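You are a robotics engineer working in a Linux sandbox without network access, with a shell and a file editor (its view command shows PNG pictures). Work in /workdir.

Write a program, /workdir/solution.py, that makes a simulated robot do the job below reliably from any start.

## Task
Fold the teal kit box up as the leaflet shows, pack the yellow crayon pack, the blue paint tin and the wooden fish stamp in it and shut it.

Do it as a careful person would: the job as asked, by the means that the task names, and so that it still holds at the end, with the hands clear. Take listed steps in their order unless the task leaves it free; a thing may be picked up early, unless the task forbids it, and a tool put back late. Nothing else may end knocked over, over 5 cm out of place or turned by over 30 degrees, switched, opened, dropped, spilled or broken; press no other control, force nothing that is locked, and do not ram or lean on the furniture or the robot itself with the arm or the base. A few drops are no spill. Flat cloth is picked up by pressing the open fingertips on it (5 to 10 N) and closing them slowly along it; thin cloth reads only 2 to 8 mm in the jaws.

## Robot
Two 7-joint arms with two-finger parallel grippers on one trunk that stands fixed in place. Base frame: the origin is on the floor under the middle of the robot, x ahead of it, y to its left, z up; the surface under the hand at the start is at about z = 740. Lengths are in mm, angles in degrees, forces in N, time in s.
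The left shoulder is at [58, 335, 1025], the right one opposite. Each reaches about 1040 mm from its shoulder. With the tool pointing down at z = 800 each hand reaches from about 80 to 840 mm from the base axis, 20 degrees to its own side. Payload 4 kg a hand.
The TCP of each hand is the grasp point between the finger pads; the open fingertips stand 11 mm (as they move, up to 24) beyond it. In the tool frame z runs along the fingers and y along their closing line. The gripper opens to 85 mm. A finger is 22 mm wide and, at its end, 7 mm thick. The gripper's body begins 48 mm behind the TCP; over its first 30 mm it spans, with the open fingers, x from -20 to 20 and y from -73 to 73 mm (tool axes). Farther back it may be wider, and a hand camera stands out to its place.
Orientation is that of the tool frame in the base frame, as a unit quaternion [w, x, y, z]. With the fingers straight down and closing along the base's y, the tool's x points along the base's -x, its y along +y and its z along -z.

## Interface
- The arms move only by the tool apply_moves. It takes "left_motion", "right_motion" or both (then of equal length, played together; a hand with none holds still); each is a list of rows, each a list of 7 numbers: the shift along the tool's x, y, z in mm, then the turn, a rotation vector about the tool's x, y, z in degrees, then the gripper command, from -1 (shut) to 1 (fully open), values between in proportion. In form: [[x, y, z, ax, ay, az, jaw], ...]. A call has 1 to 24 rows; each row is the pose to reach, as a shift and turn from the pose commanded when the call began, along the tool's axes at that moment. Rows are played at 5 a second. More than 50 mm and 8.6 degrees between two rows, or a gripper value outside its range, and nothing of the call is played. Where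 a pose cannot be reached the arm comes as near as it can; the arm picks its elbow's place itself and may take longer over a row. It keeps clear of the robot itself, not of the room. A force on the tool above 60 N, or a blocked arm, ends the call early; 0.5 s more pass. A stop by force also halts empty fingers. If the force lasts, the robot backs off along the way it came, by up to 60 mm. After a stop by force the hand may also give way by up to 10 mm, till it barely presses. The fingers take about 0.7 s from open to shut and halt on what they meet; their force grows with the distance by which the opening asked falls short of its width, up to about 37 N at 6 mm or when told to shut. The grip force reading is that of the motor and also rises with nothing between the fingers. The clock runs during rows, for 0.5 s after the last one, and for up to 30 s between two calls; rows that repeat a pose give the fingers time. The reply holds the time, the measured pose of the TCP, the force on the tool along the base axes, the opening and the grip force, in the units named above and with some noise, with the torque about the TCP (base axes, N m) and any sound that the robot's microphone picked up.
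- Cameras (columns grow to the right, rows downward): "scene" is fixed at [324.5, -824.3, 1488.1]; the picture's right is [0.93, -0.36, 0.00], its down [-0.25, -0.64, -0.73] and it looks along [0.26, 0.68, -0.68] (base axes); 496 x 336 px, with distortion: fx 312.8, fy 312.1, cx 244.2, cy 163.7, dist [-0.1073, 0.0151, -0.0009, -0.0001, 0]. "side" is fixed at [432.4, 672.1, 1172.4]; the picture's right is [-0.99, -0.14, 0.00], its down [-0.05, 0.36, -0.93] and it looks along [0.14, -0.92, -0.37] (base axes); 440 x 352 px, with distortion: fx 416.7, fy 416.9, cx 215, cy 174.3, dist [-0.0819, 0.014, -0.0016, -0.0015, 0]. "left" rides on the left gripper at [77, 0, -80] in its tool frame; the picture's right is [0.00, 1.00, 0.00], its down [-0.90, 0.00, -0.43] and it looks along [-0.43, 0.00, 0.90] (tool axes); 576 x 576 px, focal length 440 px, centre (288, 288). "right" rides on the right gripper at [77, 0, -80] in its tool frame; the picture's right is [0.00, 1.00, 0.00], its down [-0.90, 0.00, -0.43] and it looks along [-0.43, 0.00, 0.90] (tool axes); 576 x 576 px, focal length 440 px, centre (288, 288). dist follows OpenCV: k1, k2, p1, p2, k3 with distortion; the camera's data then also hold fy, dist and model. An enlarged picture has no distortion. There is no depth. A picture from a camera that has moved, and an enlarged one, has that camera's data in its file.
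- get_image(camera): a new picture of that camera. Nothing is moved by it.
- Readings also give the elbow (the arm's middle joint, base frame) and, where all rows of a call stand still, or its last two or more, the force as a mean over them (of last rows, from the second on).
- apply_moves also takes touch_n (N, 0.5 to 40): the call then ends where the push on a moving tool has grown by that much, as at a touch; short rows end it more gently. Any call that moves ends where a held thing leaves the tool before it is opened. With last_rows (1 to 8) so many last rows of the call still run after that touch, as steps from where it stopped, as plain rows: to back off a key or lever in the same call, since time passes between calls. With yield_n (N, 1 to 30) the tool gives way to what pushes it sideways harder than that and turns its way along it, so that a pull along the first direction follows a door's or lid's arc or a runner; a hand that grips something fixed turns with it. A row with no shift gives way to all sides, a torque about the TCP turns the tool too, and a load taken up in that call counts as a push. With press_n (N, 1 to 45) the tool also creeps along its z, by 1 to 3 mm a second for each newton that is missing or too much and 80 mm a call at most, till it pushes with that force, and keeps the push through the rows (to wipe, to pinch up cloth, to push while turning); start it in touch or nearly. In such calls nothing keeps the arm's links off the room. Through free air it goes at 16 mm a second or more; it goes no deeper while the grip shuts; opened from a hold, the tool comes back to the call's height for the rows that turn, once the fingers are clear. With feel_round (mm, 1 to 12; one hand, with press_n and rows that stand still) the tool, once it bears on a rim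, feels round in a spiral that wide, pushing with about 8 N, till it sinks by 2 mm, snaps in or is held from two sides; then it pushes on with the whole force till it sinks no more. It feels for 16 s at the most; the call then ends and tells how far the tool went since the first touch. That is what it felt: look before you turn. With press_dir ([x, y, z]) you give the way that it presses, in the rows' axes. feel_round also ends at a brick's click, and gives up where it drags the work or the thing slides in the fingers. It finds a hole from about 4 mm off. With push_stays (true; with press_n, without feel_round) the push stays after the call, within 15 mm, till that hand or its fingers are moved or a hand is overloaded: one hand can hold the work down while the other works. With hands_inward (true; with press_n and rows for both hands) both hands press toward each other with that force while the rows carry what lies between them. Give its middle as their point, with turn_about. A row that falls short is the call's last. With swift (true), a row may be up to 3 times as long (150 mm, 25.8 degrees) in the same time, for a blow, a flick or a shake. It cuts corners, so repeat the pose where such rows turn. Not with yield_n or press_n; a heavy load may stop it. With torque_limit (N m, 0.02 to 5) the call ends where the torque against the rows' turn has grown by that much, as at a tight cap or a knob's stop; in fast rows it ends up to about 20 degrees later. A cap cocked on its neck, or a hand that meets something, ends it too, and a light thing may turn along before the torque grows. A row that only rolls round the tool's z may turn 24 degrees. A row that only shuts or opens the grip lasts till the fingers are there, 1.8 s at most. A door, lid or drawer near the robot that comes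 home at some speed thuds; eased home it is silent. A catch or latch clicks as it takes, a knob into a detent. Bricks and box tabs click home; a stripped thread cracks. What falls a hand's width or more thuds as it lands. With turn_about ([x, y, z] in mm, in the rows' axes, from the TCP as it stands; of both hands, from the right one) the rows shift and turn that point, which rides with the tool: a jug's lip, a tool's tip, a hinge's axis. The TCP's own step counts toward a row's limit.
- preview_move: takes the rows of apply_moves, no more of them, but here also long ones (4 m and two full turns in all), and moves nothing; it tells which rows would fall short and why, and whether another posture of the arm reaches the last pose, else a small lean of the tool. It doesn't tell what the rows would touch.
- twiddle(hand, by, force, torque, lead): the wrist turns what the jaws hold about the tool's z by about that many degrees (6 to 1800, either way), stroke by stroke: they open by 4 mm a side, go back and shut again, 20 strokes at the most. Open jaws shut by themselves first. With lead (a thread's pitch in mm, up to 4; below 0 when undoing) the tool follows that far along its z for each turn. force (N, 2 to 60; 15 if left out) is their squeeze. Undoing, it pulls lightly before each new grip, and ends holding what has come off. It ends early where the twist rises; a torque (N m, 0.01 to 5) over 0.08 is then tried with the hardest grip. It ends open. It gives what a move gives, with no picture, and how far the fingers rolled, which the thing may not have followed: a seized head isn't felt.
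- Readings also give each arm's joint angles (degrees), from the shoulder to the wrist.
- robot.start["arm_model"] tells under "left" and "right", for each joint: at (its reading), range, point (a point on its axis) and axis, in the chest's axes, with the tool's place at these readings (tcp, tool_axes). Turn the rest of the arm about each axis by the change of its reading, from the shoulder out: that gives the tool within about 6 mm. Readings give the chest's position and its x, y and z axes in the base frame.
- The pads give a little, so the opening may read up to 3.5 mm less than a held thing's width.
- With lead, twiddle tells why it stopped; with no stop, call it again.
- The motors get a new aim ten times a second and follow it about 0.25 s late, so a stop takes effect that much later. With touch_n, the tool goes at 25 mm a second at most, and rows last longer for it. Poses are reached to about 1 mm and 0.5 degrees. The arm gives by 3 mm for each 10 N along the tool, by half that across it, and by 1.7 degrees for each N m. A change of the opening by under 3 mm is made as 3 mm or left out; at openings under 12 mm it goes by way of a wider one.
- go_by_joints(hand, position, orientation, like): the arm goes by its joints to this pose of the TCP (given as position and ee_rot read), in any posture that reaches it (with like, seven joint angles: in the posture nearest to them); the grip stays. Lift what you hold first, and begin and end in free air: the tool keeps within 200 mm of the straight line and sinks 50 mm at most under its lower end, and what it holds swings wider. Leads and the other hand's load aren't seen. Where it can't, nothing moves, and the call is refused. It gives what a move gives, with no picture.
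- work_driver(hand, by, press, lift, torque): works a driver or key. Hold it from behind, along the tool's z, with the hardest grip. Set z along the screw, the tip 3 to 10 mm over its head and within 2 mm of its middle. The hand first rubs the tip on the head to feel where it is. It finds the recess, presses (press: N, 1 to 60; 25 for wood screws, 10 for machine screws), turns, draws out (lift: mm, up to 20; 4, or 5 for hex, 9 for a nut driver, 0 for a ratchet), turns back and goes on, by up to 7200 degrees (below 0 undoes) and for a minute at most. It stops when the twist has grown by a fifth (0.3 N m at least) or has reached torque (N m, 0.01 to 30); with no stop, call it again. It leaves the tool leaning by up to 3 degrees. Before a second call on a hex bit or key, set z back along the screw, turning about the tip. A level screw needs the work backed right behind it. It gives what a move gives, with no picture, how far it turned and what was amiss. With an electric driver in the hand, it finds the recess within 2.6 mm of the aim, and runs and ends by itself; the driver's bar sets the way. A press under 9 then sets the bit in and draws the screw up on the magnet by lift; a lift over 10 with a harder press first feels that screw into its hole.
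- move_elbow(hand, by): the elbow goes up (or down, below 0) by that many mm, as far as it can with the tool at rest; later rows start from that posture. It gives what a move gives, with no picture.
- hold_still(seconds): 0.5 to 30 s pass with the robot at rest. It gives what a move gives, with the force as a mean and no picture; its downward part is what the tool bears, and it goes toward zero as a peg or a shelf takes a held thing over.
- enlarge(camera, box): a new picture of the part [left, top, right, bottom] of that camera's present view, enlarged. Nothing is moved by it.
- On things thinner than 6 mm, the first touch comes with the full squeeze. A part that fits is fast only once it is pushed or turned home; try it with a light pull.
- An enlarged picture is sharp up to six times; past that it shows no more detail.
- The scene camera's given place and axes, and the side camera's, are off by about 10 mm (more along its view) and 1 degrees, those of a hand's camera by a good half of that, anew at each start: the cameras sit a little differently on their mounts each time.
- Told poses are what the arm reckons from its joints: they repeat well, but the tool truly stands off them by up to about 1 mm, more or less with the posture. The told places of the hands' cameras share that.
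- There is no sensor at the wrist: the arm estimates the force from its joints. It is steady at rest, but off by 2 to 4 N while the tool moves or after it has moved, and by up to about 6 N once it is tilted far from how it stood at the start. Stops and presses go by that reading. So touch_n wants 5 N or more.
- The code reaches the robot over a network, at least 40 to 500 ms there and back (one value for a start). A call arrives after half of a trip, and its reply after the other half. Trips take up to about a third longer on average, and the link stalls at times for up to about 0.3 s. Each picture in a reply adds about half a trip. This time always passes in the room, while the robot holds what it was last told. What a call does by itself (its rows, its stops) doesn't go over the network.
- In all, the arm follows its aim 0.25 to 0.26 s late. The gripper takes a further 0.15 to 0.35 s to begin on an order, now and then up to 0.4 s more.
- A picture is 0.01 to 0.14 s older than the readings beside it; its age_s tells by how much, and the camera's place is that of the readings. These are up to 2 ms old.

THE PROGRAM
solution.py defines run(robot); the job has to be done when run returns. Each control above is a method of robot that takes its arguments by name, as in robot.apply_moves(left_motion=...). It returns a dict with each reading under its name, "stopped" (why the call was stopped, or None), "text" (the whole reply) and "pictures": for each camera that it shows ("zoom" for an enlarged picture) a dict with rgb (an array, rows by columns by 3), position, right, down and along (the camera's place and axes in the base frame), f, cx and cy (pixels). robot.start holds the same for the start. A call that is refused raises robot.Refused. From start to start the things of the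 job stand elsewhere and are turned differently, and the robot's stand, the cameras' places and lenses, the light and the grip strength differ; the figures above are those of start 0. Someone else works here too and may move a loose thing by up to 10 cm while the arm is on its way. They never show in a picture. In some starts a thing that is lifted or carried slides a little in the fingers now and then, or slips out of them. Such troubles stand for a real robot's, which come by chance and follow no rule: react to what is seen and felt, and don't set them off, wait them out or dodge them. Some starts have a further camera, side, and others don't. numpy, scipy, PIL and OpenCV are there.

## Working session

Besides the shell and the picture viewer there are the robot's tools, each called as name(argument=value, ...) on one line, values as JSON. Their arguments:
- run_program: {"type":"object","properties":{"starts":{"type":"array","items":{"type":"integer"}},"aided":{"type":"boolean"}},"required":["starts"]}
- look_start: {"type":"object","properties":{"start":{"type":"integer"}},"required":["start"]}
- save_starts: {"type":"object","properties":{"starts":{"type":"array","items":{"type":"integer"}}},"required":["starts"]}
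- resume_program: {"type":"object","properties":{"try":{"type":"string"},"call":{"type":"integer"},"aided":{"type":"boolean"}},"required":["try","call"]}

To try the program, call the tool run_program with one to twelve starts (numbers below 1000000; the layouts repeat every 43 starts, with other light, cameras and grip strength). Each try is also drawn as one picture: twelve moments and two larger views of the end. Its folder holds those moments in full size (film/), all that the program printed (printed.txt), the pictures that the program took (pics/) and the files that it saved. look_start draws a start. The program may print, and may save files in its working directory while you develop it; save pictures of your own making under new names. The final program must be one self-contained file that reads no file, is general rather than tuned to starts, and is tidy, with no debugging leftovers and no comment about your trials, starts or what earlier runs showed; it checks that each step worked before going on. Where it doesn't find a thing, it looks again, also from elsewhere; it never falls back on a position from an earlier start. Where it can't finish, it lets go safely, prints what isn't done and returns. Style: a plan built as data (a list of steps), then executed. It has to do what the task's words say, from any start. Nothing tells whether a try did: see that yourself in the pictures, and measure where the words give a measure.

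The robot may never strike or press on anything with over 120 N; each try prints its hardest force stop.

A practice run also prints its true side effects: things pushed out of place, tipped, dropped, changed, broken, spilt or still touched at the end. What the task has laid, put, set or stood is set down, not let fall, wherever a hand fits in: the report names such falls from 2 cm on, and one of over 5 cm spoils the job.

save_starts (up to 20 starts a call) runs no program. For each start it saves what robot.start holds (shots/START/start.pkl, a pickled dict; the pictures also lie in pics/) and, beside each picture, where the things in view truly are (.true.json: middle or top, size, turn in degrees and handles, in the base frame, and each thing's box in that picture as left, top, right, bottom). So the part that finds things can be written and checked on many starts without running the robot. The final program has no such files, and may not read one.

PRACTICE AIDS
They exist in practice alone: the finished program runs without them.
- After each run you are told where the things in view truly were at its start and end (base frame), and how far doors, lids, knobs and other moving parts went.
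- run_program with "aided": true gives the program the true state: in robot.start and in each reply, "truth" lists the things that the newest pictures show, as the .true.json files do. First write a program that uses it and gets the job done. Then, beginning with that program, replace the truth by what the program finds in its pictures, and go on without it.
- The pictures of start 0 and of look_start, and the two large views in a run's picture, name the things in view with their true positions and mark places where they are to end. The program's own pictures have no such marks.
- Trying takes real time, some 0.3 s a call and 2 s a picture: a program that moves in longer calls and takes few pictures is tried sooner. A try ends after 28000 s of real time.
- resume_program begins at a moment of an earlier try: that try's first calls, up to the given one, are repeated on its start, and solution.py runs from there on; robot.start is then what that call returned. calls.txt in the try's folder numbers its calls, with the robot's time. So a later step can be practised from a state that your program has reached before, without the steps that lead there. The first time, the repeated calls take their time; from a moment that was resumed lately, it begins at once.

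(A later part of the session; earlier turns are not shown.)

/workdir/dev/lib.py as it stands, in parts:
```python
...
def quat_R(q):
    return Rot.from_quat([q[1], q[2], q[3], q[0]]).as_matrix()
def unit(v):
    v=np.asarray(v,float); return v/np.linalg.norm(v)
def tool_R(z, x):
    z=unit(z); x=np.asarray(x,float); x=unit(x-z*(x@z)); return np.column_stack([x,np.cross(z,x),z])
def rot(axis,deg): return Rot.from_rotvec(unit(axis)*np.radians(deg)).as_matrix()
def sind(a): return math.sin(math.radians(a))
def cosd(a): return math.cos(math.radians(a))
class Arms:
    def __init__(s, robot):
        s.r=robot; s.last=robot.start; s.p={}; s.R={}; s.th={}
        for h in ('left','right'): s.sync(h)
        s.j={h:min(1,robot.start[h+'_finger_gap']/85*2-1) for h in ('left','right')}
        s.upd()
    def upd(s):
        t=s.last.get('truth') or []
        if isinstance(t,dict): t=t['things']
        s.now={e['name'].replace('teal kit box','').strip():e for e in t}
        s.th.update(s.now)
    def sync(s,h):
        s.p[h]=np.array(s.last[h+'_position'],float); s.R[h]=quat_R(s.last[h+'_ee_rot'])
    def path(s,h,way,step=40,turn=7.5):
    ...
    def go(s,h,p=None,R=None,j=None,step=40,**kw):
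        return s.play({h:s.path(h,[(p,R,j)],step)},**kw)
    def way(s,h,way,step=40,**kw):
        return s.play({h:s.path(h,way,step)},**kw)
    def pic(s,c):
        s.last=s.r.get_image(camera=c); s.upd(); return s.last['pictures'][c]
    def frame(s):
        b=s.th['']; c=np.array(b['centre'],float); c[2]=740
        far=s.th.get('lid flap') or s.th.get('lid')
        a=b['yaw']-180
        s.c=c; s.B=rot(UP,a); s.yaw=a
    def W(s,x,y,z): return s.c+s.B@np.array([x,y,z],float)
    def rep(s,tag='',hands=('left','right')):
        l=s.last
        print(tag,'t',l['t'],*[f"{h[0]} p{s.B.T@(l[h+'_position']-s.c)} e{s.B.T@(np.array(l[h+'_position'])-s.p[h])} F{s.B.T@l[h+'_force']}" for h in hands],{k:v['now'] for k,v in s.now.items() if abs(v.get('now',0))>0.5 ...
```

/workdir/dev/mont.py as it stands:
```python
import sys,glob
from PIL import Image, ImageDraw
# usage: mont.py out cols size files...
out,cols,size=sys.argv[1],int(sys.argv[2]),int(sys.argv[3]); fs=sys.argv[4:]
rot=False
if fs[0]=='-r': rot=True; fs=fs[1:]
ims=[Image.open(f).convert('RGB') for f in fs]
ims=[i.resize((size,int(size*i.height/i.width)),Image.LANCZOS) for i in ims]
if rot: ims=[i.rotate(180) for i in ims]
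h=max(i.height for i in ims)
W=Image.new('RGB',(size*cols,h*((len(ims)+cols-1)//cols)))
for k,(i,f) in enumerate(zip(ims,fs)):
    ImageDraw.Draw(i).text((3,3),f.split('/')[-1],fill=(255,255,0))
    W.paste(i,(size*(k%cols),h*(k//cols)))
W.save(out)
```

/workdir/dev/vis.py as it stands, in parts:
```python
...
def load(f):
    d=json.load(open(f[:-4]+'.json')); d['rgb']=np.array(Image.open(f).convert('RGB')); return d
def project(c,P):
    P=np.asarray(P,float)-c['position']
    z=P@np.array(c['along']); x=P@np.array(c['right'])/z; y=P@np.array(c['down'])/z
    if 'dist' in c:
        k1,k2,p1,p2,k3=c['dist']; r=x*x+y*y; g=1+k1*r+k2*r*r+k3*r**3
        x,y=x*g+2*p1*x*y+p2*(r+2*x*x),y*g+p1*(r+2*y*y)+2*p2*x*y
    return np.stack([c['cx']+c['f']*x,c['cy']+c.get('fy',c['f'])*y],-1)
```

run_program(starts=[12], aided=true)

```text
start 12: the program ran to its end; ended at 17 s after 16 calls; force stops 0; side effects: kitbox is still touched; picture: runs/007_start12/film.png
truly, at the start (base frame, mm): teal kit box middle [511.0, -103.0, 741.0], turned 177.0 degrees; yellow crayon pack middle [589.0, 227.0, 757.0], turned -92.0 degrees; teal kit box inside top [511.0, -104.0, 743.0], turned 177.0 degrees; blue paint tin middle [504.0, 230.0, 757.0], turned -92.0 degrees; wooden fish stamp middle [421.0, 233.0, 758.0], turned -92.0 degrees; teal kit box right back ear middle [387.0, -219.0, 741.0], turned to 0.0 degrees (shut 90.0, open 0.0); teal kit box right side middle [393.0, -97.0, 741.0], turned to 0.0 degrees (shut 90.0, open 0.0); teal kit box back wall middle [505.0, -226.0, 741.0], turned to -0.0 degrees (shut 90.0, open 0.0); goods board middle [504.0, 230.0, 744.0], turned -92.0 degrees; teal kit box right lid wing middle [391.0, -342.0, 741.0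], turned to 0.0 degrees (shut 90.0, open 0.0); teal kit box lid middle [499.0, -344.0, 741.0], turned to 0.0 degrees (shut 90.0, open 0.0); teal kit box right front ear middle [398.0, 25.0, 741.0], turned to -0.0 degrees (shut 90.0, open 0.0); teal kit box left back ear middle [623.0, -230.0, 741.0], turned to 0.0 degrees (shut 90.0, open 0.0); teal kit box front wall middle [516.0, 21.0, 741.0], turned to -0.0 degrees (shut 90.0, open 0.0); teal kit box left side middle [629.0, -108.0, 741.0], turned to 0.0 degrees (shut 90.0, open 0.0); teal kit box inner wall middle [519.0, 80.0, 741.0], turned to -0.0 degrees (shut 90.0, open 0.0)
truly, at the end (base frame, mm): teal kit box middle [511.0, -103.0, 741.0], turned 177.0 degrees; yellow crayon pack middle [589.0, 227.0, 757.0], turned -92.0 degrees; teal kit box inside top [511.0, -104.0, 743.0], turned 177.0 degrees; blue paint tin middle [504.0, 230.0, 757.0], turned -92.0 degrees; wooden fish stamp middle [421.0, 233.0, 758.0], turned -92.0 degrees; teal kit box right side middle [393.0, -97.0, 741.0], turned to 0.0 degrees (shut 90.0, open 0.0); teal kit box front wall middle [516.0, 21.0, 741.0], turned to 0.0 degrees (shut 90.0, open 0.0); teal kit box right back ear middle [387.0, -219.0, 741.0], turned to 0.0 degrees (shut 90.0, open 0.0); teal kit box wall top middle [518.0, 50.0, 741.0], turned to -0.0 degrees (shut 90.0, open 0.0); teal kit box left side middle [629.0, -108.0, 741.0], turned to 0.0 degrees (shut 90.0, open 0.0); teal kit box inner wall middle [519.0, 80.0, 742.0], turned to -0.0 degrees (shut 90.0, open 0.0); teal kit box left front ear middle [634.0, 14.0, 741.0], turned to 0.0 degrees (shut 90.0, open 0.0); teal kit box right front ear middle [398.0, 25.0, 741.0], turned to 0.0 degrees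 (shut 90.0, open 0.0); teal kit box back wall middle [505.0, -226.0, 741.0], turned to 0.0 degrees (shut 90.0, open 0.0); teal kit box right lid wing middle [391.0, -342.0, 742.0], turned to 0.0 degrees (shut 90.0, open 0.0); teal kit box left back ear middle [623.0, -230.0, 741.0], turned to 0.0 degrees (shut 90.0, open 0.0)
truly, parts that move: teal kit box right back ear turns from 90 (shut) to 0 (open) degrees: 0 at the start, 0 to 0 on the way, 0 at the end; teal kit box right side turns from 90 (shut) to 0 (open) degrees: 0 at the start, 0 to 0 on the way, 0 at the end; teal kit box back wall turns from 90 (shut) to 0 (open) degrees: -0 at the start, -0 to -0 on the way, 0 at the end; teal kit box right lid wing turns from 90 (shut) to 0 (open) degrees: 0 at the start, 0 to 0 on the way, 0 at the end; teal kit box lid turns from 90 (shut) to 0 (open) degrees: 0 at the start, 0 to 0 on the way, 0 at the end; teal kit box right front ear turns from 90 (shut) to 0 (open) degrees: -0 at the start, -0 to -0 on the way, 0 at the end; teal kit box left back ear turns from 90 (shut) to 0 (open) degrees: 0 at the start, 0 to 0 on the way, 0 at the end; teal kit box front wall turns from 90 (shut) to 0 (open) degrees: -0 at the start, -0 to -0 on the way, 0 at the end
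.5]
right_wrist_torque: [0.2, 0.11, 0.06]
right_finger_gap: 0.0
right_finger_force: 13.2
right_joint angles: [-11.9, 67.4, -79.8, 123.0, 75.5, 69.5, 160.7]
right_elbow: [435.7, -419.9, 1192.0]
left joints allow a turn about the tool's z of: [70.0, -360.0]
right joints allow a turn about the tool's z of: [360.0, -20.0]
chest position: [0.2, 0.2, 1024.8]
chest axes: [[1.0, 0.0, -0.0001], [0.0, 1.0, 0.0], [0.0001, 0.0, 1.0]]
30 t 4.8 l p[ 9.5 59.9 44.6] e[-0.5 -0.1 -0.4] F[ 0.  -0.6  0.1] r p[-160.1  -40.4   29.9] e[-0.1 -0.4 -0.1] F[ 1.2 -2.1  1.2] {} [511.0, -103.0, 741.0] 177.0
27 t 5.7 l p[ 9.5 60.  44.5] e[-0.5 -0.  -0.5] F[ 0.  -0.7  0.1] r p[-160.1  -40.7   26.8] e[-0.1 -0.7 -0.2] F[ 1.9 -1.8  1.4] {} [511.0, -103.0, 741.0] 177.0
26 t 6.7 l p[ 9.5 60.  44.5] e[-0.5 -0.  -0.5] F[ 0.  -0.6  0.1] r p[-160.   -40.5   26.1] e[ 0.  -0.5  0.1] F[ 2.1 -1.8  1.8] {} [511.0, -103.0, 741.0] 177.0
25 t 7.6 l p[ 9.5 60.  44.5] e[-0.5 -0.  -0.5] F[-0.1 -0.7  0.2] r p[-160.2  -40.5   24.8] e[-0.2 -0.5 -0.2] F[ 2.9 -2.1  1.5] {} [511.0, -103.0, 741.0] 177.0
24 t 8.5 l p[ 9.5 60.  44.5] e[-0.5 -0.  -0.5] F[ 0.  -0.7  0.2] r p[-160.   -40.6   23.9] e[ 0.  -0.6 -0.1] F[ 2.5 -1.1  0.7] {} [511.0, -103.0, 741.0] 177.0
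23 t 9.4 l p[ 9.5 60.  44.6] e[-0.5 -0.  -0.4] F[-0.1 -0.7  0.1] r p[-159.9  -40.6   23.8] e[ 0.1 -0.6  0.8] F[ 2.6 -1.7  2.9] {} [511.0, -103.0, 741.0] 177.0
22 t 10.4 l p[ 9.5 60.  44.6] e[-0.5 -0.  -0.4] F[ 0.  -0.7  0.1] r p[-159.9  -40.6   23.7] e[ 0.1 -0.6  1.7] F[ 2.4 -1.4  3.5] {} [511.0, -103.0, 741.0] 177.0
30 t 12.2 l p[ 9.2 59.9 29.8] e[-0.8 -0.1 -0.2] F[-0.  -1.4  0.1] r p[-160.3  -40.5   25.6] e[-0.3 -0.5 -0.4] F[ 1.9 -1.4  0. ] {} [511.0, -103.0, 741.0] 177.0
27 t 13.1 l p[ 9.8 60.4 26.6] e[-0.2  0.4 -0.4] F[-0.7 -1.2  1. ] r p[-160.3  -40.6   25.6] e[-0.3 -0.6 -0.4] F[ 2.  -1.2 -0.3] {} [511.0, -103.0, 741.0] 177.0
25 t 14.1 l p[ 9.9 60.2 26.3] e[-0.1  0.2  1.3] F[-1.3 -0.7  3.6] r p[-160.3  -40.5   25.6] e[-0.3 -0.5 -0.4] F[ 2.  -1.3 -0.1] {} [511.0, -103.0, 741.0] 177.0
23 t 15.0 l p[10.  60.2 26.1] e[-0.   0.2  3.1] F[-2.2  0.3  5.8] r p[-160.4  -40.6   25.7] e[-0.4 -0.6 -0.3] F[ 1.7 -1.1 -0.2] {} [511.0, -103.0, 741.0] 177.0
21 t 15.9 l p[ 9.9 60.2 26. ] e[-0.1  0.2  5. ] F[-3.2  1.3  9.1] r p[-160.4  -40.6   25.7] e[-0.4 -0.6 -0.3] F[ 2.1 -1.3 -0.2] {} [511.0, -103.0, 741.0] 177.0
19 t 16.9 l p[ 9.8 60.2 25.9] e[-0.2  0.2  6.9] F[-3.1  2.2 12.4] r p[-160.5  -40.6   25.7] e[-0.5 -0.6 -0.3] F[ 1.6 -1.3  0. ] {} [511.0, -103.0, 741.0] 177.0
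```

```bash
cd /workdir; cat > dev/e1.py <<'E'
def run(robot):
    A=Arms(robot); A.frame(); W=A.W; B=A.B
    A.p['left']=W(10,60,19)
    r=('right',)
    A.go('right',W(-160,-40,24.5))
    for x in (-154,-152,-151,-150):
        A.go('right',W(x,-40,24.5)); A.rep(x,r)
    for a in (5,10,20,30,45):
        A.go('right',W(-91.5-7-51.5*cosd(a),-40,24.5+53*sind(a)*0.9)); A.rep(a,r)
    A.go('right',W(-160,-40,50)); A.rep('rel',r)
    A.pic('left')
E
cat dev/lib.py dev/e1.py > solution.py
```

```text
(no output)
```

resume_program(try="007_start12", call=16, aided=true)

```text
start 12: the program ran to its end; ended at 28 s after 12 calls; force stops 0; side effects: kitbox is still touched; picture: runs/008_start12/film.png
truly, at the start (base frame, mm): teal kit box middle [511.0, -103.0, 741.0], turned 177.0 degrees; yellow crayon pack middle [589.0, 227.0, 757.0], turned -92.0 degrees; teal kit box inside top [511.0, -104.0, 743.0], turned 177.0 degrees; blue paint tin middle [504.0, 230.0, 757.0], turned -92.0 degrees; wooden fish stamp middle [421.0, 233.0, 758.0], turned -92.0 degrees; teal kit box right back ear middle [387.0, -219.0, 741.0], turned to 0.0 degrees (shut 90.0, open 0.0); teal kit box right side middle [393.0, -97.0, 741.0], turned to 0.0 degrees (shut 90.0, open 0.0); teal kit box back wall middle [505.0, -226.0, 741.0], turned to -0.0 degrees (shut 90.0, open 0.0); goods board middle [504.0, 230.0, 744.0], turned -92.0 degrees; teal kit box right lid wing middle [391.0, -342.0, 741.0], turned to 0.0 degrees (shut 90.0, open 0.0); teal kit box lid middle [499.0, -344.0, 741.0], turned to 0.0 degrees (shut 90.0, open 0.0); teal kit box right front ear middle [398.0, 25.0, 741.0], turned to -0.0 degrees (shut 90.0, open 0.0); teal kit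 box left back ear middle [623.0, -230.0, 741.0], turned to 0.0 degrees (shut 90.0, open 0.0); teal kit box front wall middle [516.0, 21.0, 741.0], turned to -0.0 degrees (shut 90.0, open 0.0); teal kit box left side middle [629.0, -108.0, 741.0], turned to 0.0 degrees (shut 90.0, open 0.0); teal kit box inner wall middle [519.0, 80.0, 741.0], turned to -0.0 degrees (shut 90.0, open 0.0)
truly, at the end (base frame, mm): teal kit box middle [511.0, -103.0, 741.0], turned 177.0 degrees; yellow crayon pack middle [589.0, 227.0, 757.0], turned -92.0 degrees; teal kit box inside top [511.0, -104.0, 743.0], turned 177.0 degrees; blue paint tin middle [504.0, 230.0, 757.0], turned -92.0 degrees; wooden fish stamp middle [421.0, 233.0, 758.0], turned -92.0 degrees; teal kit box front wall middle [516.0, 20.0, 741.0], turned to 0.0 degrees (shut 90.0, open 0.0); teal kit box right side middle [393.0, -97.0, 741.0], turned to 0.0 degrees (shut 90.0, open 0.0); teal kit box wall top middle [518.0, 50.0, 742.0], turned to -0.0 degrees (shut 90.0, open 0.0); teal kit box right back ear middle [387.0, -220.0, 742.0], turned to 0.0 degrees (shut 90.0, open 0.0); teal kit box left side middle [629.0, -108.0, 741.0], turned to 0.0 degrees (shut 90.0, open 0.0); teal kit box inner wall middle [519.0, 80.0, 742.0], turned to -0.0 degrees (shut 90.0, open 0.0); teal kit box left front ear middle [634.0, 14.0, 741.0], turned to 0.0 degrees (shut 90.0, open 0.0); teal kit box right front ear middle [399.0, 25.0, 742.0], turned to 0.0 degrees (shut 90.0, open 0.0); teal kit box back wall middle [505.0, -226.0, 741.0], turned to 0.0 degrees (shut 90.0, open 0.0); teal kit box left back ear middle [623.0, -231.0, 741.0], turned to 0.0 degrees (shut 90.0, open 0.0); teal kit box right lid wing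 middle [391.0, -342.0, 742.0], turned to -0.0 degrees (shut 90.0, open 0.0)
truly, parts that move: teal kit box right back ear turns from 90 (shut) to 0 (open) degrees: 0 at the start, 0 to 0 on the way, 0 at the end; teal kit box right side turns from 90 (shut) to 0 (open) degrees: 0 at the start, 0 to 0 on the way, 0 at the end; teal kit box back wall turns from 90 (shut) to 0 (open) degrees: -0 at the start, -0 to -0 on the way, 0 at the end; teal kit box right lid wing turns from 90 (shut) to 0 (open) degrees: 0 at the start, 0 to 0 on the way, -0 at the end; teal kit box lid turns from 90 (shut) to 0 (open) degrees: 0 at the start, 0 to 0 on the way, 0 at the end; teal kit box right front ear turns from 90 (shut) to 0 (open) degrees: -0 at the start, -0 to -0 on the way, 0 at the end; teal kit box left back ear turns from 90 (shut) to 0 (open) degrees: 0 at the start, 0 to 0 on the way, 0 at the end; teal kit box front wall turns from 90 (shut) to 0 (open) degrees: -0 at the start, -0 to -0 on the way, 0 at the end
-154 t 19.1 r p[-153.8  -40.2   25.3] e[ 0.2 -0.2  0.8] F[ 1.  -0.   0.8] {} [511.0, -103.0, 741.0] 177.0
-152 t 20.0 r p[-152.1  -39.5   25.1] e[-0.1  0.5  0.6] F[0.9 0.1 0.7] {} [511.0, -103.0, 741.0] 177.0
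-151 t 20.9 r p[-150.8  -39.1   24.6] e[0.2 0.9 0.1] F[ 0.7 -0.7  1.5] {} [511.0, -103.0, 741.0] 177.0
-150 t 21.8 r p[-150.4  -39.1   25.2] e[-0.4  0.9  0.7] F[ 0.6 -0.6  1.9] {} [511.0, -103.0, 741.0] 177.0
5 t 22.8 r p[-148.9  -39.3   29.4] e[0.9 0.7 0.7] F[ 1.5 -1.   0.9] {} [511.0, -103.0, 741.0] 177.0
10 t 23.7 r p[-148.4  -39.3   32.9] e[0.8 0.7 0.1] F[ 1.8 -2.   0.5] {} [511.0, -103.0, 741.0] 177.0
20 t 24.6 r p[-146.5  -39.5   41.3] e[0.4 0.5 0.5] F[ 1.6 -1.4  0.7] {} [511.0, -103.0, 741.0] 177.0
30 t 25.6 r p[-143.2  -39.7   48.2] e[-0.1  0.3 -0.1] F[0.7 0.4 0.6] {} [511.0, -103.0, 741.0] 177.0
45 t 26.5 r p[-134.6  -39.5   58.7] e[0.3 0.5 0.5] F[ 1.3  0.3 -1. ] {} [511.0, -103.0, 741.0] 177.0
rel t 27.4 r p[-159.7  -39.7   50.3] e[0.3 0.3 0.3] F[ 3.  -0.6  0.1] {} [511.0, -103.0, 741.0] 177.0
```

```bash
cd /workdir; python3 - <<'E'
s=open('dev/lib.py').read()
s=s.replace("""        s.upd()
    def upd(s):""","""        s.log={}
        if robot.start['t']>0:
            import glob,pickle
            for f in sorted(glob.glob('/workdir/runs/*/state.pkl'))[::-1]:
                try: d=pickle.load(open(f,'rb'))
                except Exception: continue
                k=s.key()
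                if k in d: s.p,s.R,s.j,s.th=d[k]; print('restored',f); break
            else: print('NOT RESTORED')
        s.upd()
    def key(s): return (s.last['t'],*s.last['left_position'],*s.last['right_position'])
    def save(s):
        import pickle,copy
        s.log[s.key()]=copy.deepcopy((s.p,s.R,s.j,s.th)); pickle.dump(s.log,open('state.pkl','wb'))
    def upd(s):""")
s=s.replace("""s.sync(h)
        return s.last""","""s.sync(h)
        s.save()
        return s.last""")
s=s.replace("s.upd(); return s.last['pictures'][c]","s.upd(); s.save(); return s.last['pictures'][c]")
open('dev/lib.py','w').write(s)
E
cat > dev/e1.py <<'E'
def run(robot):
    A=Arms(robot); A.frame(); W=A.W; B=A.B
    A.p['left']=W(10,60,19); A.p['right']=W(-160,-40,26)
    r=('right',)
    A.go('right',W(-160,-40,24))
    for x in (-152,-150,-149,-148,-147,-146):
        A.go('right',W(x,-40,24)); A.rep(x,r)
    for a in (3,6,10,20,30,45):
        A.go('right',W(-91.5-3-51.5*cosd(a),-40,24+53*sind(a)*0.9)); A.rep(a,r)
    A.go('right',W(-160,-40,50)); A.rep('rel',r)
E
cat dev/lib.py dev/e1.py > solution.py
```

```text
(no output)
```

resume_program(try="007_start12", call=16, aided=true)

```text
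start 12: the program ran to its end; ended at 30 s after 14 calls; force stops 0; side effects: kitbox is still touched; picture: runs/009_start12/film.png
truly, at the start (base frame, mm): teal kit box middle [511.0, -103.0, 741.0], turned 177.0 degrees; yellow crayon pack middle [589.0, 227.0, 757.0], turned -92.0 degrees; teal kit box inside top [511.0, -104.0, 743.0], turned 177.0 degrees; blue paint tin middle [504.0, 230.0, 757.0], turned -92.0 degrees; wooden fish stamp middle [421.0, 233.0, 758.0], turned -92.0 degrees; teal kit box right back ear middle [387.0, -219.0, 741.0], turned to 0.0 degrees (shut 90.0, open 0.0); teal kit box right side middle [393.0, -97.0, 741.0], turned to 0.0 degrees (shut 90.0, open 0.0); teal kit box back wall middle [505.0, -226.0, 741.0], turned to -0.0 degrees (shut 90.0, open 0.0); goods board middle [504.0, 230.0, 744.0], turned -92.0 degrees; teal kit box right lid wing middle [391.0, -342.0, 741.0], turned to 0.0 degrees (shut 90.0, open 0.0); teal kit box lid middle [499.0, -344.0, 741.0], turned to 0.0 degrees (shut 90.0, open 0.0); teal kit box right front ear middle [398.0, 25.0, 741.0], turned to -0.0 degrees (shut 90.0, open 0.0); teal kit box left back ear middle [623.0, -230.0, 741.0], turned to 0.0 degrees (shut 90.0, open 0.0); teal kit box front wall middle [516.0, 21.0, 741.0], turned to -0.0 degrees (shut 90.0, open 0.0); teal kit box left side middle [629.0, -108.0, 741.0], turned to 0.0 degrees (shut 90.0, open 0.0); teal kit box inner wall middle [519.0, 80.0, 741.0], turned to -0.0 degrees (shut 90.0, open 0.0)
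truly, at the end (base frame, mm): teal kit box middle [511.0, -103.0, 741.0], turned 177.0 degrees; yellow crayon pack middle [589.0, 227.0, 757.0], turned -92.0 degrees; teal kit box inside top [511.0, -104.0, 743.0], turned 177.0 degrees; blue paint tin middle [504.0, 230.0, 757.0], turned -92.0 degrees; wooden fish stamp middle [421.0, 233.0, 758.0], turned -92.0 degrees; teal kit box front wall middle [516.0, 20.0, 741.0], turned to 0.0 degrees (shut 90.0, open 0.0); teal kit box right side middle [393.0, -97.0, 741.0], turned to 0.0 degrees (shut 90.0, open 0.0); teal kit box wall top middle [518.0, 50.0, 742.0], turned to -0.0 degrees (shut 90.0, open 0.0); teal kit box right back ear middle [387.0, -220.0, 742.0], turned to 0.1 degrees (shut 90.0, open 0.0); teal kit box left side middle [629.0, -108.0, 741.0], turned to 0.0 degrees (shut 90.0, open 0.0); teal kit box inner wall middle [519.0, 80.0, 742.0], turned to -0.0 degrees (shut 90.0, open 0.0); teal kit box left front ear middle [634.0, 14.0, 741.0], turned to 0.0 degrees (shut 90.0, open 0.0); teal kit box right front ear middle [399.0, 25.0, 742.0], turned to 0.0 degrees (shut 90.0, open 0.0); teal kit box back wall middle [505.0, -226.0, 741.0], turned to 0.0 degrees (shut 90.0, open 0.0); teal kit box left back ear middle [623.0, -231.0, 742.0], turned to 0.0 degrees (shut 90.0, open 0.0); teal kit box right lid wing middle [391.0, -342.0, 742.0], turned to -0.0 degrees (shut 90.0, open 0.0)
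truly, parts that move: teal kit box right back ear turns from 90 (shut) to 0 (open) degrees: 0 at the start, 0 to 0.1 on the way, 0.1 at the end; teal kit box right side turns from 90 (shut) to 0 (open) degrees: 0 at the start, 0 to 0 on the way, 0 at the end; teal kit box back wall turns from 90 (shut) to 0 (open) degrees: -0 at the start, -0 to -0 on the way, 0 at the end; teal kit box right lid wing turns from 90 (shut) to 0 (open) degrees: 0 at the start, 0 to 0 on the way, -0 at the end; teal kit box lid turns from 90 (shut) to 0 (open) degrees: 0 at the start, 0 to 0 on the way, 0 at the end; teal kit box right front ear turns from 90 (shut) to 0 (open) degrees: -0 at the start, -0 to -0 on the way, 0 at the end; teal kit box left back ear turns from 90 (shut) to 0 (open) degrees: 0 at the start, 0 to 0 on the way, 0 at the end; teal kit box front wall turns from 90 (shut) to 0 (open) degrees: -0 at the start, -0 to -0 on the way, 0 at the end
NOT RESTORED
-152 t 19.1 r p[-151.9  -40.3   23.8] e[ 0.1 -0.3 -0.2] F[1.1 0.1 1.1] {} [511.0, -103.0, 741.0] 177.0
-150 t 20.0 r p[-150.6  -40.    24.9] e[-0.6 -0.   0.9] F[0.5 0.1 1.2] {} [511.0, -103.0, 741.0] 177.0
-149 t 20.9 r p[-150.1  -39.6   24.6] e[-1.1  0.4  0.6] F[-0.5  0.1  2.4] {} [511.0, -103.0, 741.0] 177.0
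-148 t 21.9 r p[-149.4  -40.3   25.8] e[-1.4 -0.3  1.8] F[-1.3 -0.5  4.2] {} [511.0, -103.0, 741.0] 177.0
-147 t 22.8 r p[-148.9  -40.1   25.9] e[-1.9 -0.1  1.9] F[-2.7 -0.8  6.5] {} [511.0, -103.0, 741.0] 177.0
-146 t 23.7 r p[-147.1  -40.1   26.1] e[-1.1 -0.1  2.1] F[-2.2  0.1  6.2] {} [511.0, -103.0, 741.0] 177.0
3 t 24.6 r p[-146.4  -39.9   26.5] e[-0.5  0.1  0. ] F[ 0.5 -0.7  2. ] {} [511.0, -103.0, 741.0] 177.0
6 t 25.6 r p[-146.5  -39.8   28.8] e[-0.8  0.2 -0.2] F[ 1.  -0.1  0.5] {} [511.0, -103.0, 741.0] 177.0
10 t 26.5 r p[-145.6  -40.    32.4] e[-0.4  0.   0.1] F[ 1.2  0.3 -0.1] {} [511.0, -103.0, 741.0] 177.0
20 t 27.4 r p[-143.2  -40.6   40.7] e[-0.3 -0.6  0.4] F[ 1.3 -0.7 -0.5] {} [511.0, -103.0, 741.0] 177.0
30 t 28.4 r p[-139.5  -40.7   47.5] e[-0.4 -0.7 -0.4] F[1.9 0.4 0.9] {} [511.0, -103.0, 741.0] 177.0
45 t 29.3 r p[-130.9  -40.3   58.4] e[ 0.  -0.3  0.7] F[ 2.7 -0.9  1.1] {} [511.0, -103.0, 741.0] 177.0
rel t 30.2 r p[-160.7  -40.6   49.8] e[-0.7 -0.6 -0.2] F[ 4.4 -1.3  0.4] {} [511.0, -103.0, 741.0] 177.0
```

```bash
cd /workdir; cat > dev/e1.py <<'E'
def run(robot):
    import sys; sys.path.insert(0,'/workdir/dev')
    from vis import project
    A=Arms(robot); A.frame(); W=A.W; B=A.B
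    RL=tool_R([0,-0.43,-0.9],[-1,0,0])
    RL=tool_R([0,-0.6,-0.8],[0,1,0])
    print(robot.go_by_joints(hand='left',position=[480,90,1000],orientation=list(map(float,Rot.from_matrix(RL).as_quat()[[3,0,1,2]])))['text'])
    A.last=robot.hold_still(seconds=0.5); A.sync('left')
    cam=A.pic('left'); d=np.array(cam['along']); print(cam['position'],d)
    tip=np.array(cam['position'])+d*230
    for name,z,x,j in (('a',[0,0,-1],[0,-1,0],0),('b',[0,0,-1],[-1,0,0],0)):
        Rr=tool_R(z,x)
        Rr=tool_R(-np.array(cam['down'])*1.0,-d if name=='b' else cam['right']) if False else Rr
        zz=unit(-np.array(cam['down'])); 
        Rr=tool_R(zz,d if name=='a' else [-1,0,0])
        A.go('right',tip-zz*20,Rr,j); A.rep()
        p=project(cam,A.p['right']+A.R['right'][:,2]*15); print(p)
        A.pic('left')
        robot.enlarge(camera='left',box=[int(p[0]-65),int(p[1]-65),int(p[0]+65),int(p[1]+65)])
E
cat dev/lib.py dev/e1.py > solution.py
```

```text
(no output)
```

run_program(starts=[12], aided=true)

```text
start 12: the program crashed; ended at 14 s after 3 calls; force stops 0; side effects: none; picture: runs/010_start12/film.png
truly, at the start (base frame, mm): teal kit box middle [511.0, -103.0, 741.0], turned 177.0 degrees; yellow crayon pack middle [589.0, 227.0, 757.0], turned -92.0 degrees; teal kit box inside top [511.0, -104.0, 743.0], turned 177.0 degrees; blue paint tin middle [504.0, 230.0, 757.0], turned -92.0 degrees; wooden fish stamp middle [421.0, 233.0, 758.0], turned -92.0 degrees; teal kit box right back ear middle [387.0, -219.0, 741.0], turned to 0.0 degrees (shut 90.0, open 0.0); teal kit box right side middle [393.0, -97.0, 741.0], turned to 0.0 degrees (shut 90.0, open 0.0); teal kit box back wall middle [505.0, -226.0, 741.0], turned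 to -0.0 degrees (shut 90.0, open 0.0); goods board middle [504.0, 230.0, 744.0], turned -92.0 degrees; teal kit box right lid wing middle [391.0, -342.0, 741.0], turned to 0.0 degrees (shut 90.0, open 0.0); teal kit box lid middle [499.0, -344.0, 741.0], turned to 0.0 degrees (shut 90.0, open 0.0); teal kit box right front ear middle [398.0, 25.0, 741.0], turned to -0.0 degrees (shut 90.0, open 0.0); teal kit box left back ear middle [623.0, -230.0, 741.0], turned to 0.0 degrees (shut 90.0, open 0.0); teal kit box front wall middle [516.0, 21.0, 741.0], turned to -0.0 degrees (shut 90.0, open 0.0); teal kit box left side middle [629.0, -108.0, 741.0], turned to 0.0 degrees (shut 90.0, open 0.0); teal kit box inner wall middle [519.0, 80.0, 741.0], turned to -0.0 degrees (shut 90.0, open 0.0)
truly, at the end (base frame, mm): teal kit box middle [511.0, -103.0, 741.0], turned 177.0 degrees; yellow crayon pack middle [589.0, 227.0, 757.0], turned -92.0 degrees; teal kit box inside top [511.0, -104.0, 743.0], turned 177.0 degrees; blue paint tin middle [504.0, 230.0, 757.0], turned -92.0 degrees; wooden fish stamp middle [421.0, 233.0, 758.0], turned -92.0 degrees; teal kit box inner wall middle [519.0, 80.0, 741.0], turned to -0.0 degrees (shut 90.0, open 0.0); teal kit box wall top middle [518.0, 50.0, 741.0], turned to -0.0 degrees (shut 90.0, open 0.0); teal kit box front wall middle [516.0, 21.0, 741.0], turned to -0.0 degrees (shut 90.0, open 0.0); teal kit box right front ear middle [398.0, 25.0, 741.0], turned to -0.0 degrees (shut 90.0, open 0.0); goods board middle [504.0, 230.0, 744.0], turned -92.0 degrees; teal kit box left front ear middle [634.0, 14.0, 741.0], turned to -0.0 degrees (shut 90.0, open 0.0); teal kit box right side middle [393.0, -97.0, 741.0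], turned to 0.0 degrees (shut 90.0, open 0.0); teal kit box right back ear middle [387.0, -219.0, 741.0], turned to 0.0 degrees (shut 90.0, open 0.0); teal kit box back wall middle [505.0, -226.0, 741.0], turned to -0.0 degrees (shut 90.0, open 0.0); teal kit box left side middle [629.0, -108.0, 741.0], turned to 0.0 degrees (shut 90.0, open 0.0); teal kit box right lid wing middle [391.0, -342.0, 741.0], turned to 0.0 degrees (shut 90.0, open 0.0)
truly, parts that move: teal kit box right back ear turns from 90 (shut) to 0 (open) degrees: 0 at the start, 0 to 0 on the way, 0 at the end; teal kit box right side turns from 90 (shut) to 0 (open) degrees: 0 at the start, 0 to 0 on the way, 0 at the end; teal kit box back wall turns from 90 (shut) to 0 (open) degrees: -0 at the start, -0 to -0 on the way, -0 at the end; teal kit box right lid wing turns from 90 (shut) to 0 (open) degrees: 0 at the start, 0 to 0 on the way, 0 at the end; teal kit box lid turns from 90 (shut) to 0 (open) degrees: 0 at the start, 0 to 0 on the way, 0 at the end; teal kit box right front ear turns from 90 (shut) to 0 (open) degrees: -0 at the start, -0 to -0 on the way, -0 at the end; teal kit box left back ear turns from 90 (shut) to 0 (open) degrees: 0 at the start, 0 to 0 on the way, 0 at the end; teal kit box front wall turns from 90 (shut) to 0 (open) degrees: -0 at the start, -0 to -0 on the way, -0 at the end
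t: 11.9
left_position: [479.7, 90.1, 999.7]
left_ee_rot: [0.222, 0.672, 0.671, -0.222]
left_force: [-0.4, -2.2, -0.3]
left_wrist_torque: [0.14, -0.09, 0.35]
left_finger_gap: 85.1
left_finger_force: 0.1
left_joint angles: [18.0, 22.0, 14.5, 100.7, -47.8, 64.3, -70.3]
left_elbow: [213.0, 285.8, 1413.9]
right_position: [429.4, -164.6, 1066.6]
right_ee_rot: [0.0, 0.0, 1.0, 0.0]
right_force: [0.5, 0.4, -0.7]
right_wrist_torque: [-0.12, 0.14, 0.07]
right_finger_gap: 85.1
right_finger_force: 0.1
right_joint angles: [-8.6, 18.3, -44.8, 86.4, 12.9, 80.7, 143.1]
right_elbow: [185.2, -355.9, 1425.7]
chest position: [0.1, 0.2, 1024.8]
chest axes: [[1.0, 0.0, 0.0], [0.0, 1.0, 0.0], [0.0, 0.0, 1.0]]
Traceback (most recent call last):
  File "solution.py", line 94, in run
    cam=A.pic('left'); d=np.array(cam['along']); print(cam['position'],d)
  File "solution.py", line 76, in pic
    s.last=s.r.get_image(camera=c); s.upd(); s.save(); return s.last['pictures'][c]
                                             ~~~~~~^^
  File "solution.py", line 34, in save
    s.log[s.key()]=copy.deepcopy((s.p,s.R,s.j,s.th)); pickle.dump(s.log,open('state.pkl','wb'))
          ~~~~~^^
  File "solution.py", line 31, in key
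    def key(s): return (s.last['t'],*s.last['left_position'],*s.last['right_position'])
                        ~~~~~~^^^^^
KeyError: 't'
```

```bash
cd /workdir; cat > dev/last.sh <<'E'
#!/bin/bash
# montage of the pictures of the newest run: last.sh cols size [pattern]
R=$(ls -d runs/* | sort -t/ -k2 -n | tail -1); python3 dev/mont.py dev/m.png ${1:-3} ${2:-500} $(ls $R/pics/*${3}*.png | grep -v /000_)
E
chmod +x dev/last.sh; dev/last.sh 3 500
```

```text
(no output)
```

View /workdir/dev/m.png

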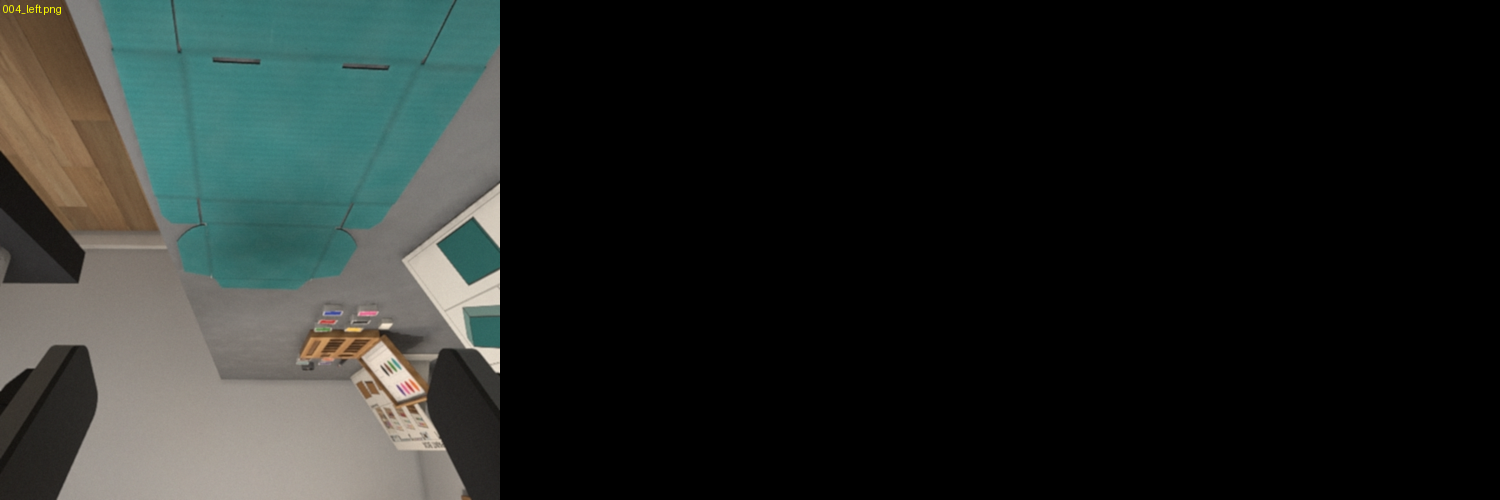

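```bash
cd /workdir; python3 - <<'E'
s=open('dev/lib.py').read()
s=s.replace("s.last=s.r.get_image(camera=c); s.upd(); s.save(); return s.last['pictures'][c]","r=s.r.get_image(camera=c); s.last={**s.last,**r}; s.upd(); return r['pictures'][c]")
open('dev/lib.py','w').write(s)
s=open('dev/e1.py').read()
s=s.replace("print(robot.go_by","(robot.go_by")
open('dev/e1.py','w').write(s)
E
cat dev/lib.py dev/e1.py > solution.py
```

```text
(no output)
```

run_program(starts=[12], aided=true)

```text
start 12: the program ran to its end; ended at 22 s after 9 calls; force stops 0; side effects: none; picture: runs/011_start12/film.png
truly, at the start (base frame, mm): teal kit box middle [511.0, -103.0, 741.0], turned 177.0 degrees; yellow crayon pack middle [589.0, 227.0, 757.0], turned -92.0 degrees; teal kit box inside top [511.0, -104.0, 743.0], turned 177.0 degrees; blue paint tin middle [504.0, 230.0, 757.0], turned -92.0 degrees; wooden fish stamp middle [421.0, 233.0, 758.0], turned -92.0 degrees; teal kit box right back ear middle [387.0, -219.0, 741.0], turned to 0.0 degrees (shut 90.0, open 0.0); teal kit box right side middle [393.0, -97.0, 741.0], turned to 0.0 degrees (shut 90.0, open 0.0); teal kit box back wall middle [505.0, -226.0, 741.0], turned to -0.0 degrees (shut 90.0, open 0.0); goods board middle [504.0, 230.0, 744.0], turned -92.0 degrees; teal kit box right lid wing middle [391.0, -342.0, 741.0], turned to 0.0 degrees (shut 90.0, open 0.0); teal kit box lid middle [499.0, -344.0, 741.0], turned to 0.0 degrees (shut 90.0, open 0.0); teal kit box right front ear middle [398.0, 25.0, 741.0], turned to -0.0 degrees (shut 90.0, open 0.0); teal kit box left back ear middle [623.0, -230.0, 741.0], turned to 0.0 degrees (shut 90.0, open 0.0); teal kit box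 front wall middle [516.0, 21.0, 741.0], turned to -0.0 degrees (shut 90.0, open 0.0); teal kit box left side middle [629.0, -108.0, 741.0], turned to 0.0 degrees (shut 90.0, open 0.0); teal kit box inner wall middle [519.0, 80.0, 741.0], turned to -0.0 degrees (shut 90.0, open 0.0)
truly, at the end (base frame, mm): teal kit box middle [511.0, -103.0, 741.0], turned 177.0 degrees; yellow crayon pack middle [589.0, 227.0, 757.0], turned -92.0 degrees; teal kit box inside top [511.0, -104.0, 743.0], turned 177.0 degrees; blue paint tin middle [504.0, 230.0, 757.0], turned -92.0 degrees; wooden fish stamp middle [421.0, 233.0, 758.0], turned -92.0 degrees; teal kit box front wall middle [516.0, 21.0, 741.0], turned to -0.0 degrees (shut 90.0, open 0.0); teal kit box wall top middle [518.0, 50.0, 741.0], turned to -0.0 degrees (shut 90.0, open 0.0); teal kit box right front ear middle [398.0, 25.0, 741.0], turned to -0.0 degrees (shut 90.0, open 0.0); teal kit box inner wall middle [519.0, 80.0, 741.0], turned to -0.0 degrees (shut 90.0, open 0.0); teal kit box right side middle [393.0, -97.0, 741.0], turned to 0.0 degrees (shut 90.0, open 0.0); teal kit box left front ear middle [634.0, 14.0, 741.0], turned to -0.0 degrees (shut 90.0, open 0.0); teal kit box left side middle [629.0, -108.0, 741.0], turned to 0.0 degrees (shut 90.0, open 0.0); teal kit box back wall middle [505.0, -226.0, 741.0], turned to -0.0 degrees (shut 90.0, open 0.0); teal kit box right back ear middle [387.0, -219.0, 741.0], turned to 0.0 degrees (shut 90.0, open 0.0); goods board middle [504.0, 230.0, 744.0], turned -92.0 degrees; teal kit box left back ear middle [623.0, -230.0, 741.0], turned to 0.0 degrees (shut 90.0, open 0.0)
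truly, parts that move: teal kit box right back ear turns from 90 (shut) to 0 (open) degrees: 0 at the start, 0 to 0 on the way, 0 at the end; teal kit box right side turns from 90 (shut) to 0 (open) degrees: 0 at the start, 0 to 0 on the way, 0 at the end; teal kit box back wall turns from 90 (shut) to 0 (open) degrees: -0 at the start, -0 to -0 on the way, -0 at the end; teal kit box right lid wing turns from 90 (shut) to 0 (open) degrees: 0 at the start, 0 to 0 on the way, 0 at the end; teal kit box lid turns from 90 (shut) to 0 (open) degrees: 0 at the start, 0 to 0 on the way, 0 at the end; teal kit box right front ear turns from 90 (shut) to 0 (open) degrees: -0 at the start, -0 to -0 on the way, -0 at the end; teal kit box left back ear turns from 90 (shut) to 0 (open) degrees: 0 at the start, 0 to 0 on the way, 0 at the end; teal kit box front wall turns from 90 (shut) to 0 (open) degrees: -0 at the start, -0 to -0 on the way, -0 at the end
[ 480.7  198.9 1018.9] [-0.  -0.9 -0.5]
  TEXT ['right hand out of reach, approached as far as the arm can: row 13 (row 13: joint 7 at its end (1 is at the shoulder); short by 10.0 mm and 4.0 degrees)']
 t 17.3 l p[-41.3 191.2 260.5] e[0.1 0.2 0. ] F[ 0.4 -1.9 -0.1] r p[-37.8  79.8 195.8] e[-2.2 -7.8  7. ] F[3.6 0.6 1.8] {} [511.0, -103.0, 741.0] 177.0
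[288.  297.6]
 t 21.2 l p[-41.4 191.  260.5] e[0. 0. 0.] F[-0.  -1.5  0.1] r p[-37.6  79.9 195.9] e[-2.  -7.6  7.1] F[ 2.9 -0.4  1.5] {} [511.0, -103.0, 741.0] 177.0
[288.  297.6]
```

```bash
cd /workdir; dev/last.sh 3 500
```

```text
(no output)
```

View /workdir/dev/m.png

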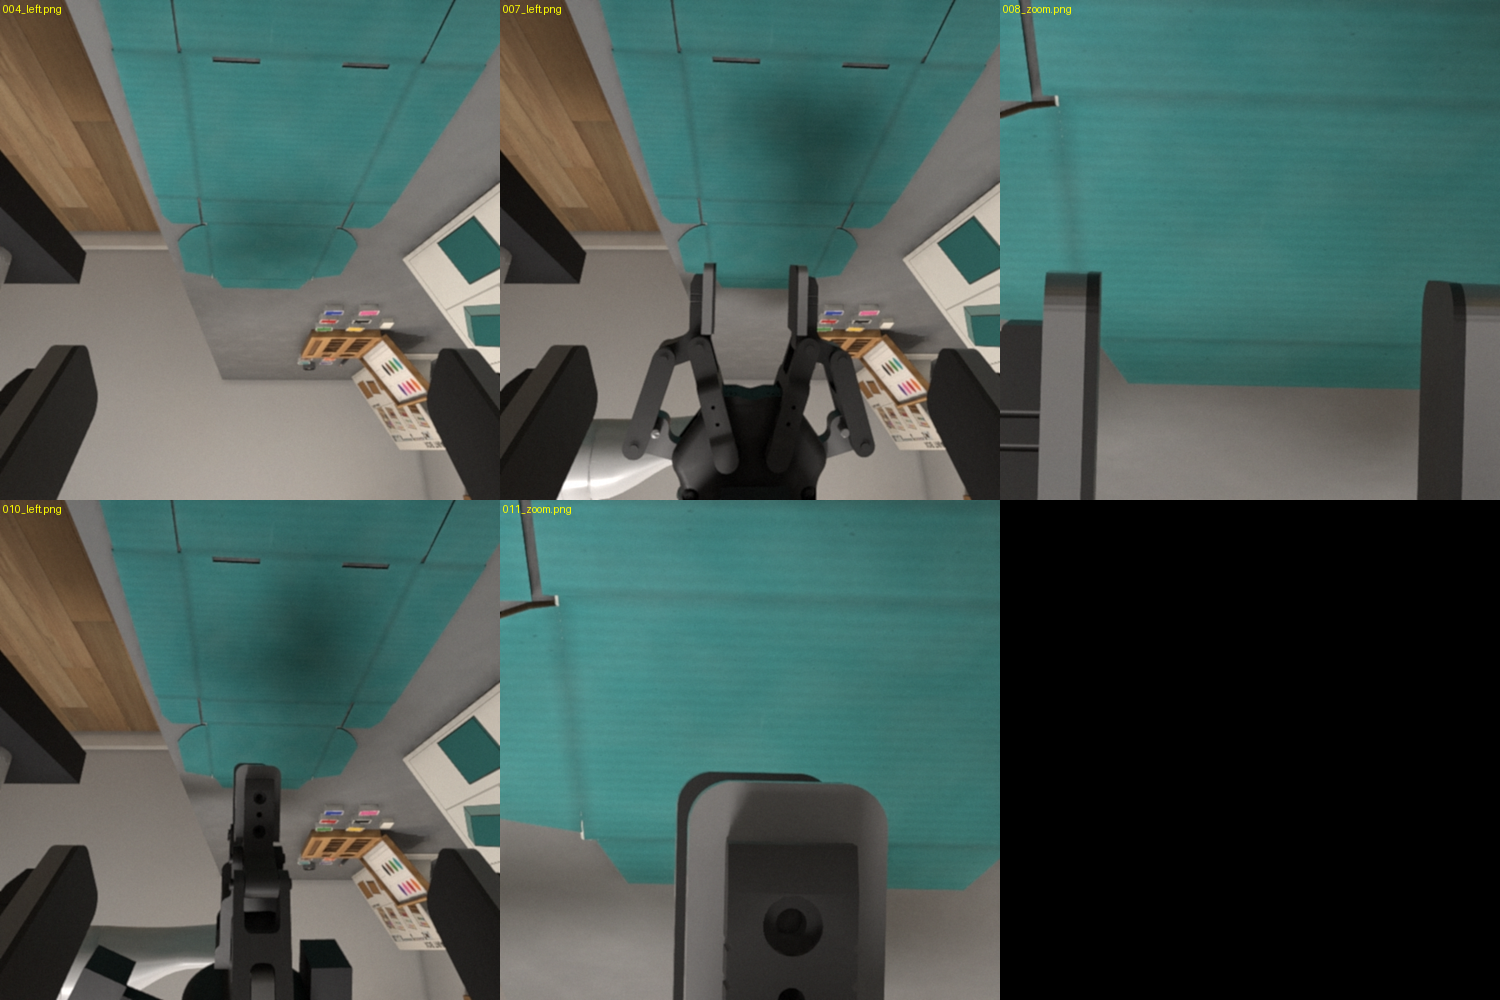

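```bash
cd /workdir; cat > dev/e1.py <<'E'
def run(robot):
    A=Arms(robot); A.frame(); W=A.W; B=A.B
    A.go('right',W(0,-40,100),B@tool_R([0,0,-1],[-1,0,0]),-1)
    def probe(g,ty,tx=0):
        R=B@tool_R([0,0,-1],[-1,0,0])@rot([1,0,0],ty)@rot([0,1,0],tx)
        tip=23.8-(56.9-math.sqrt(57.15**2-(g/2-4.9)**2))
        low=max(-(R@[sx*11,sy*(g/2+7),tip])[2] for sx in(-1,1) for sy in (-1,1))
        A.go('right',W(0,-40,low+10),R,g/85*2-1)
        A.way('right',[(W(0,-40,low+3-4),),(None,),(None,)],step=5)
        l=A.last; Rm=quat_R(l['right_ee_rot']); z=l['right_position'][2]-743
        lowm=max(-(Rm@[sx*11,sy*(g/2+7),tip])[2] for sx in(-1,1) for sy in (-1,1))
        print(g,ty,tx,'z %.1f model %.1f diff %.1f'%(z,lowm,z-lowm),l['right_force'],l['right_finger_gap'])
        A.go('right',W(0,-40,low+20))
    for g,ty,tx in ((0,0,0),(30,0,0),(60,0,0),(85,0,0),(30,10,0),(30,20,0),(30,30,0),(30,45,0),(0,45,0),(0,30,0),(0,15,0),(0,0,15),(0,0,30),(0,0,45)):
        probe(g,ty,tx)
E
cat dev/lib.py dev/e1.py > solution.py
```

```text
(no output)
```

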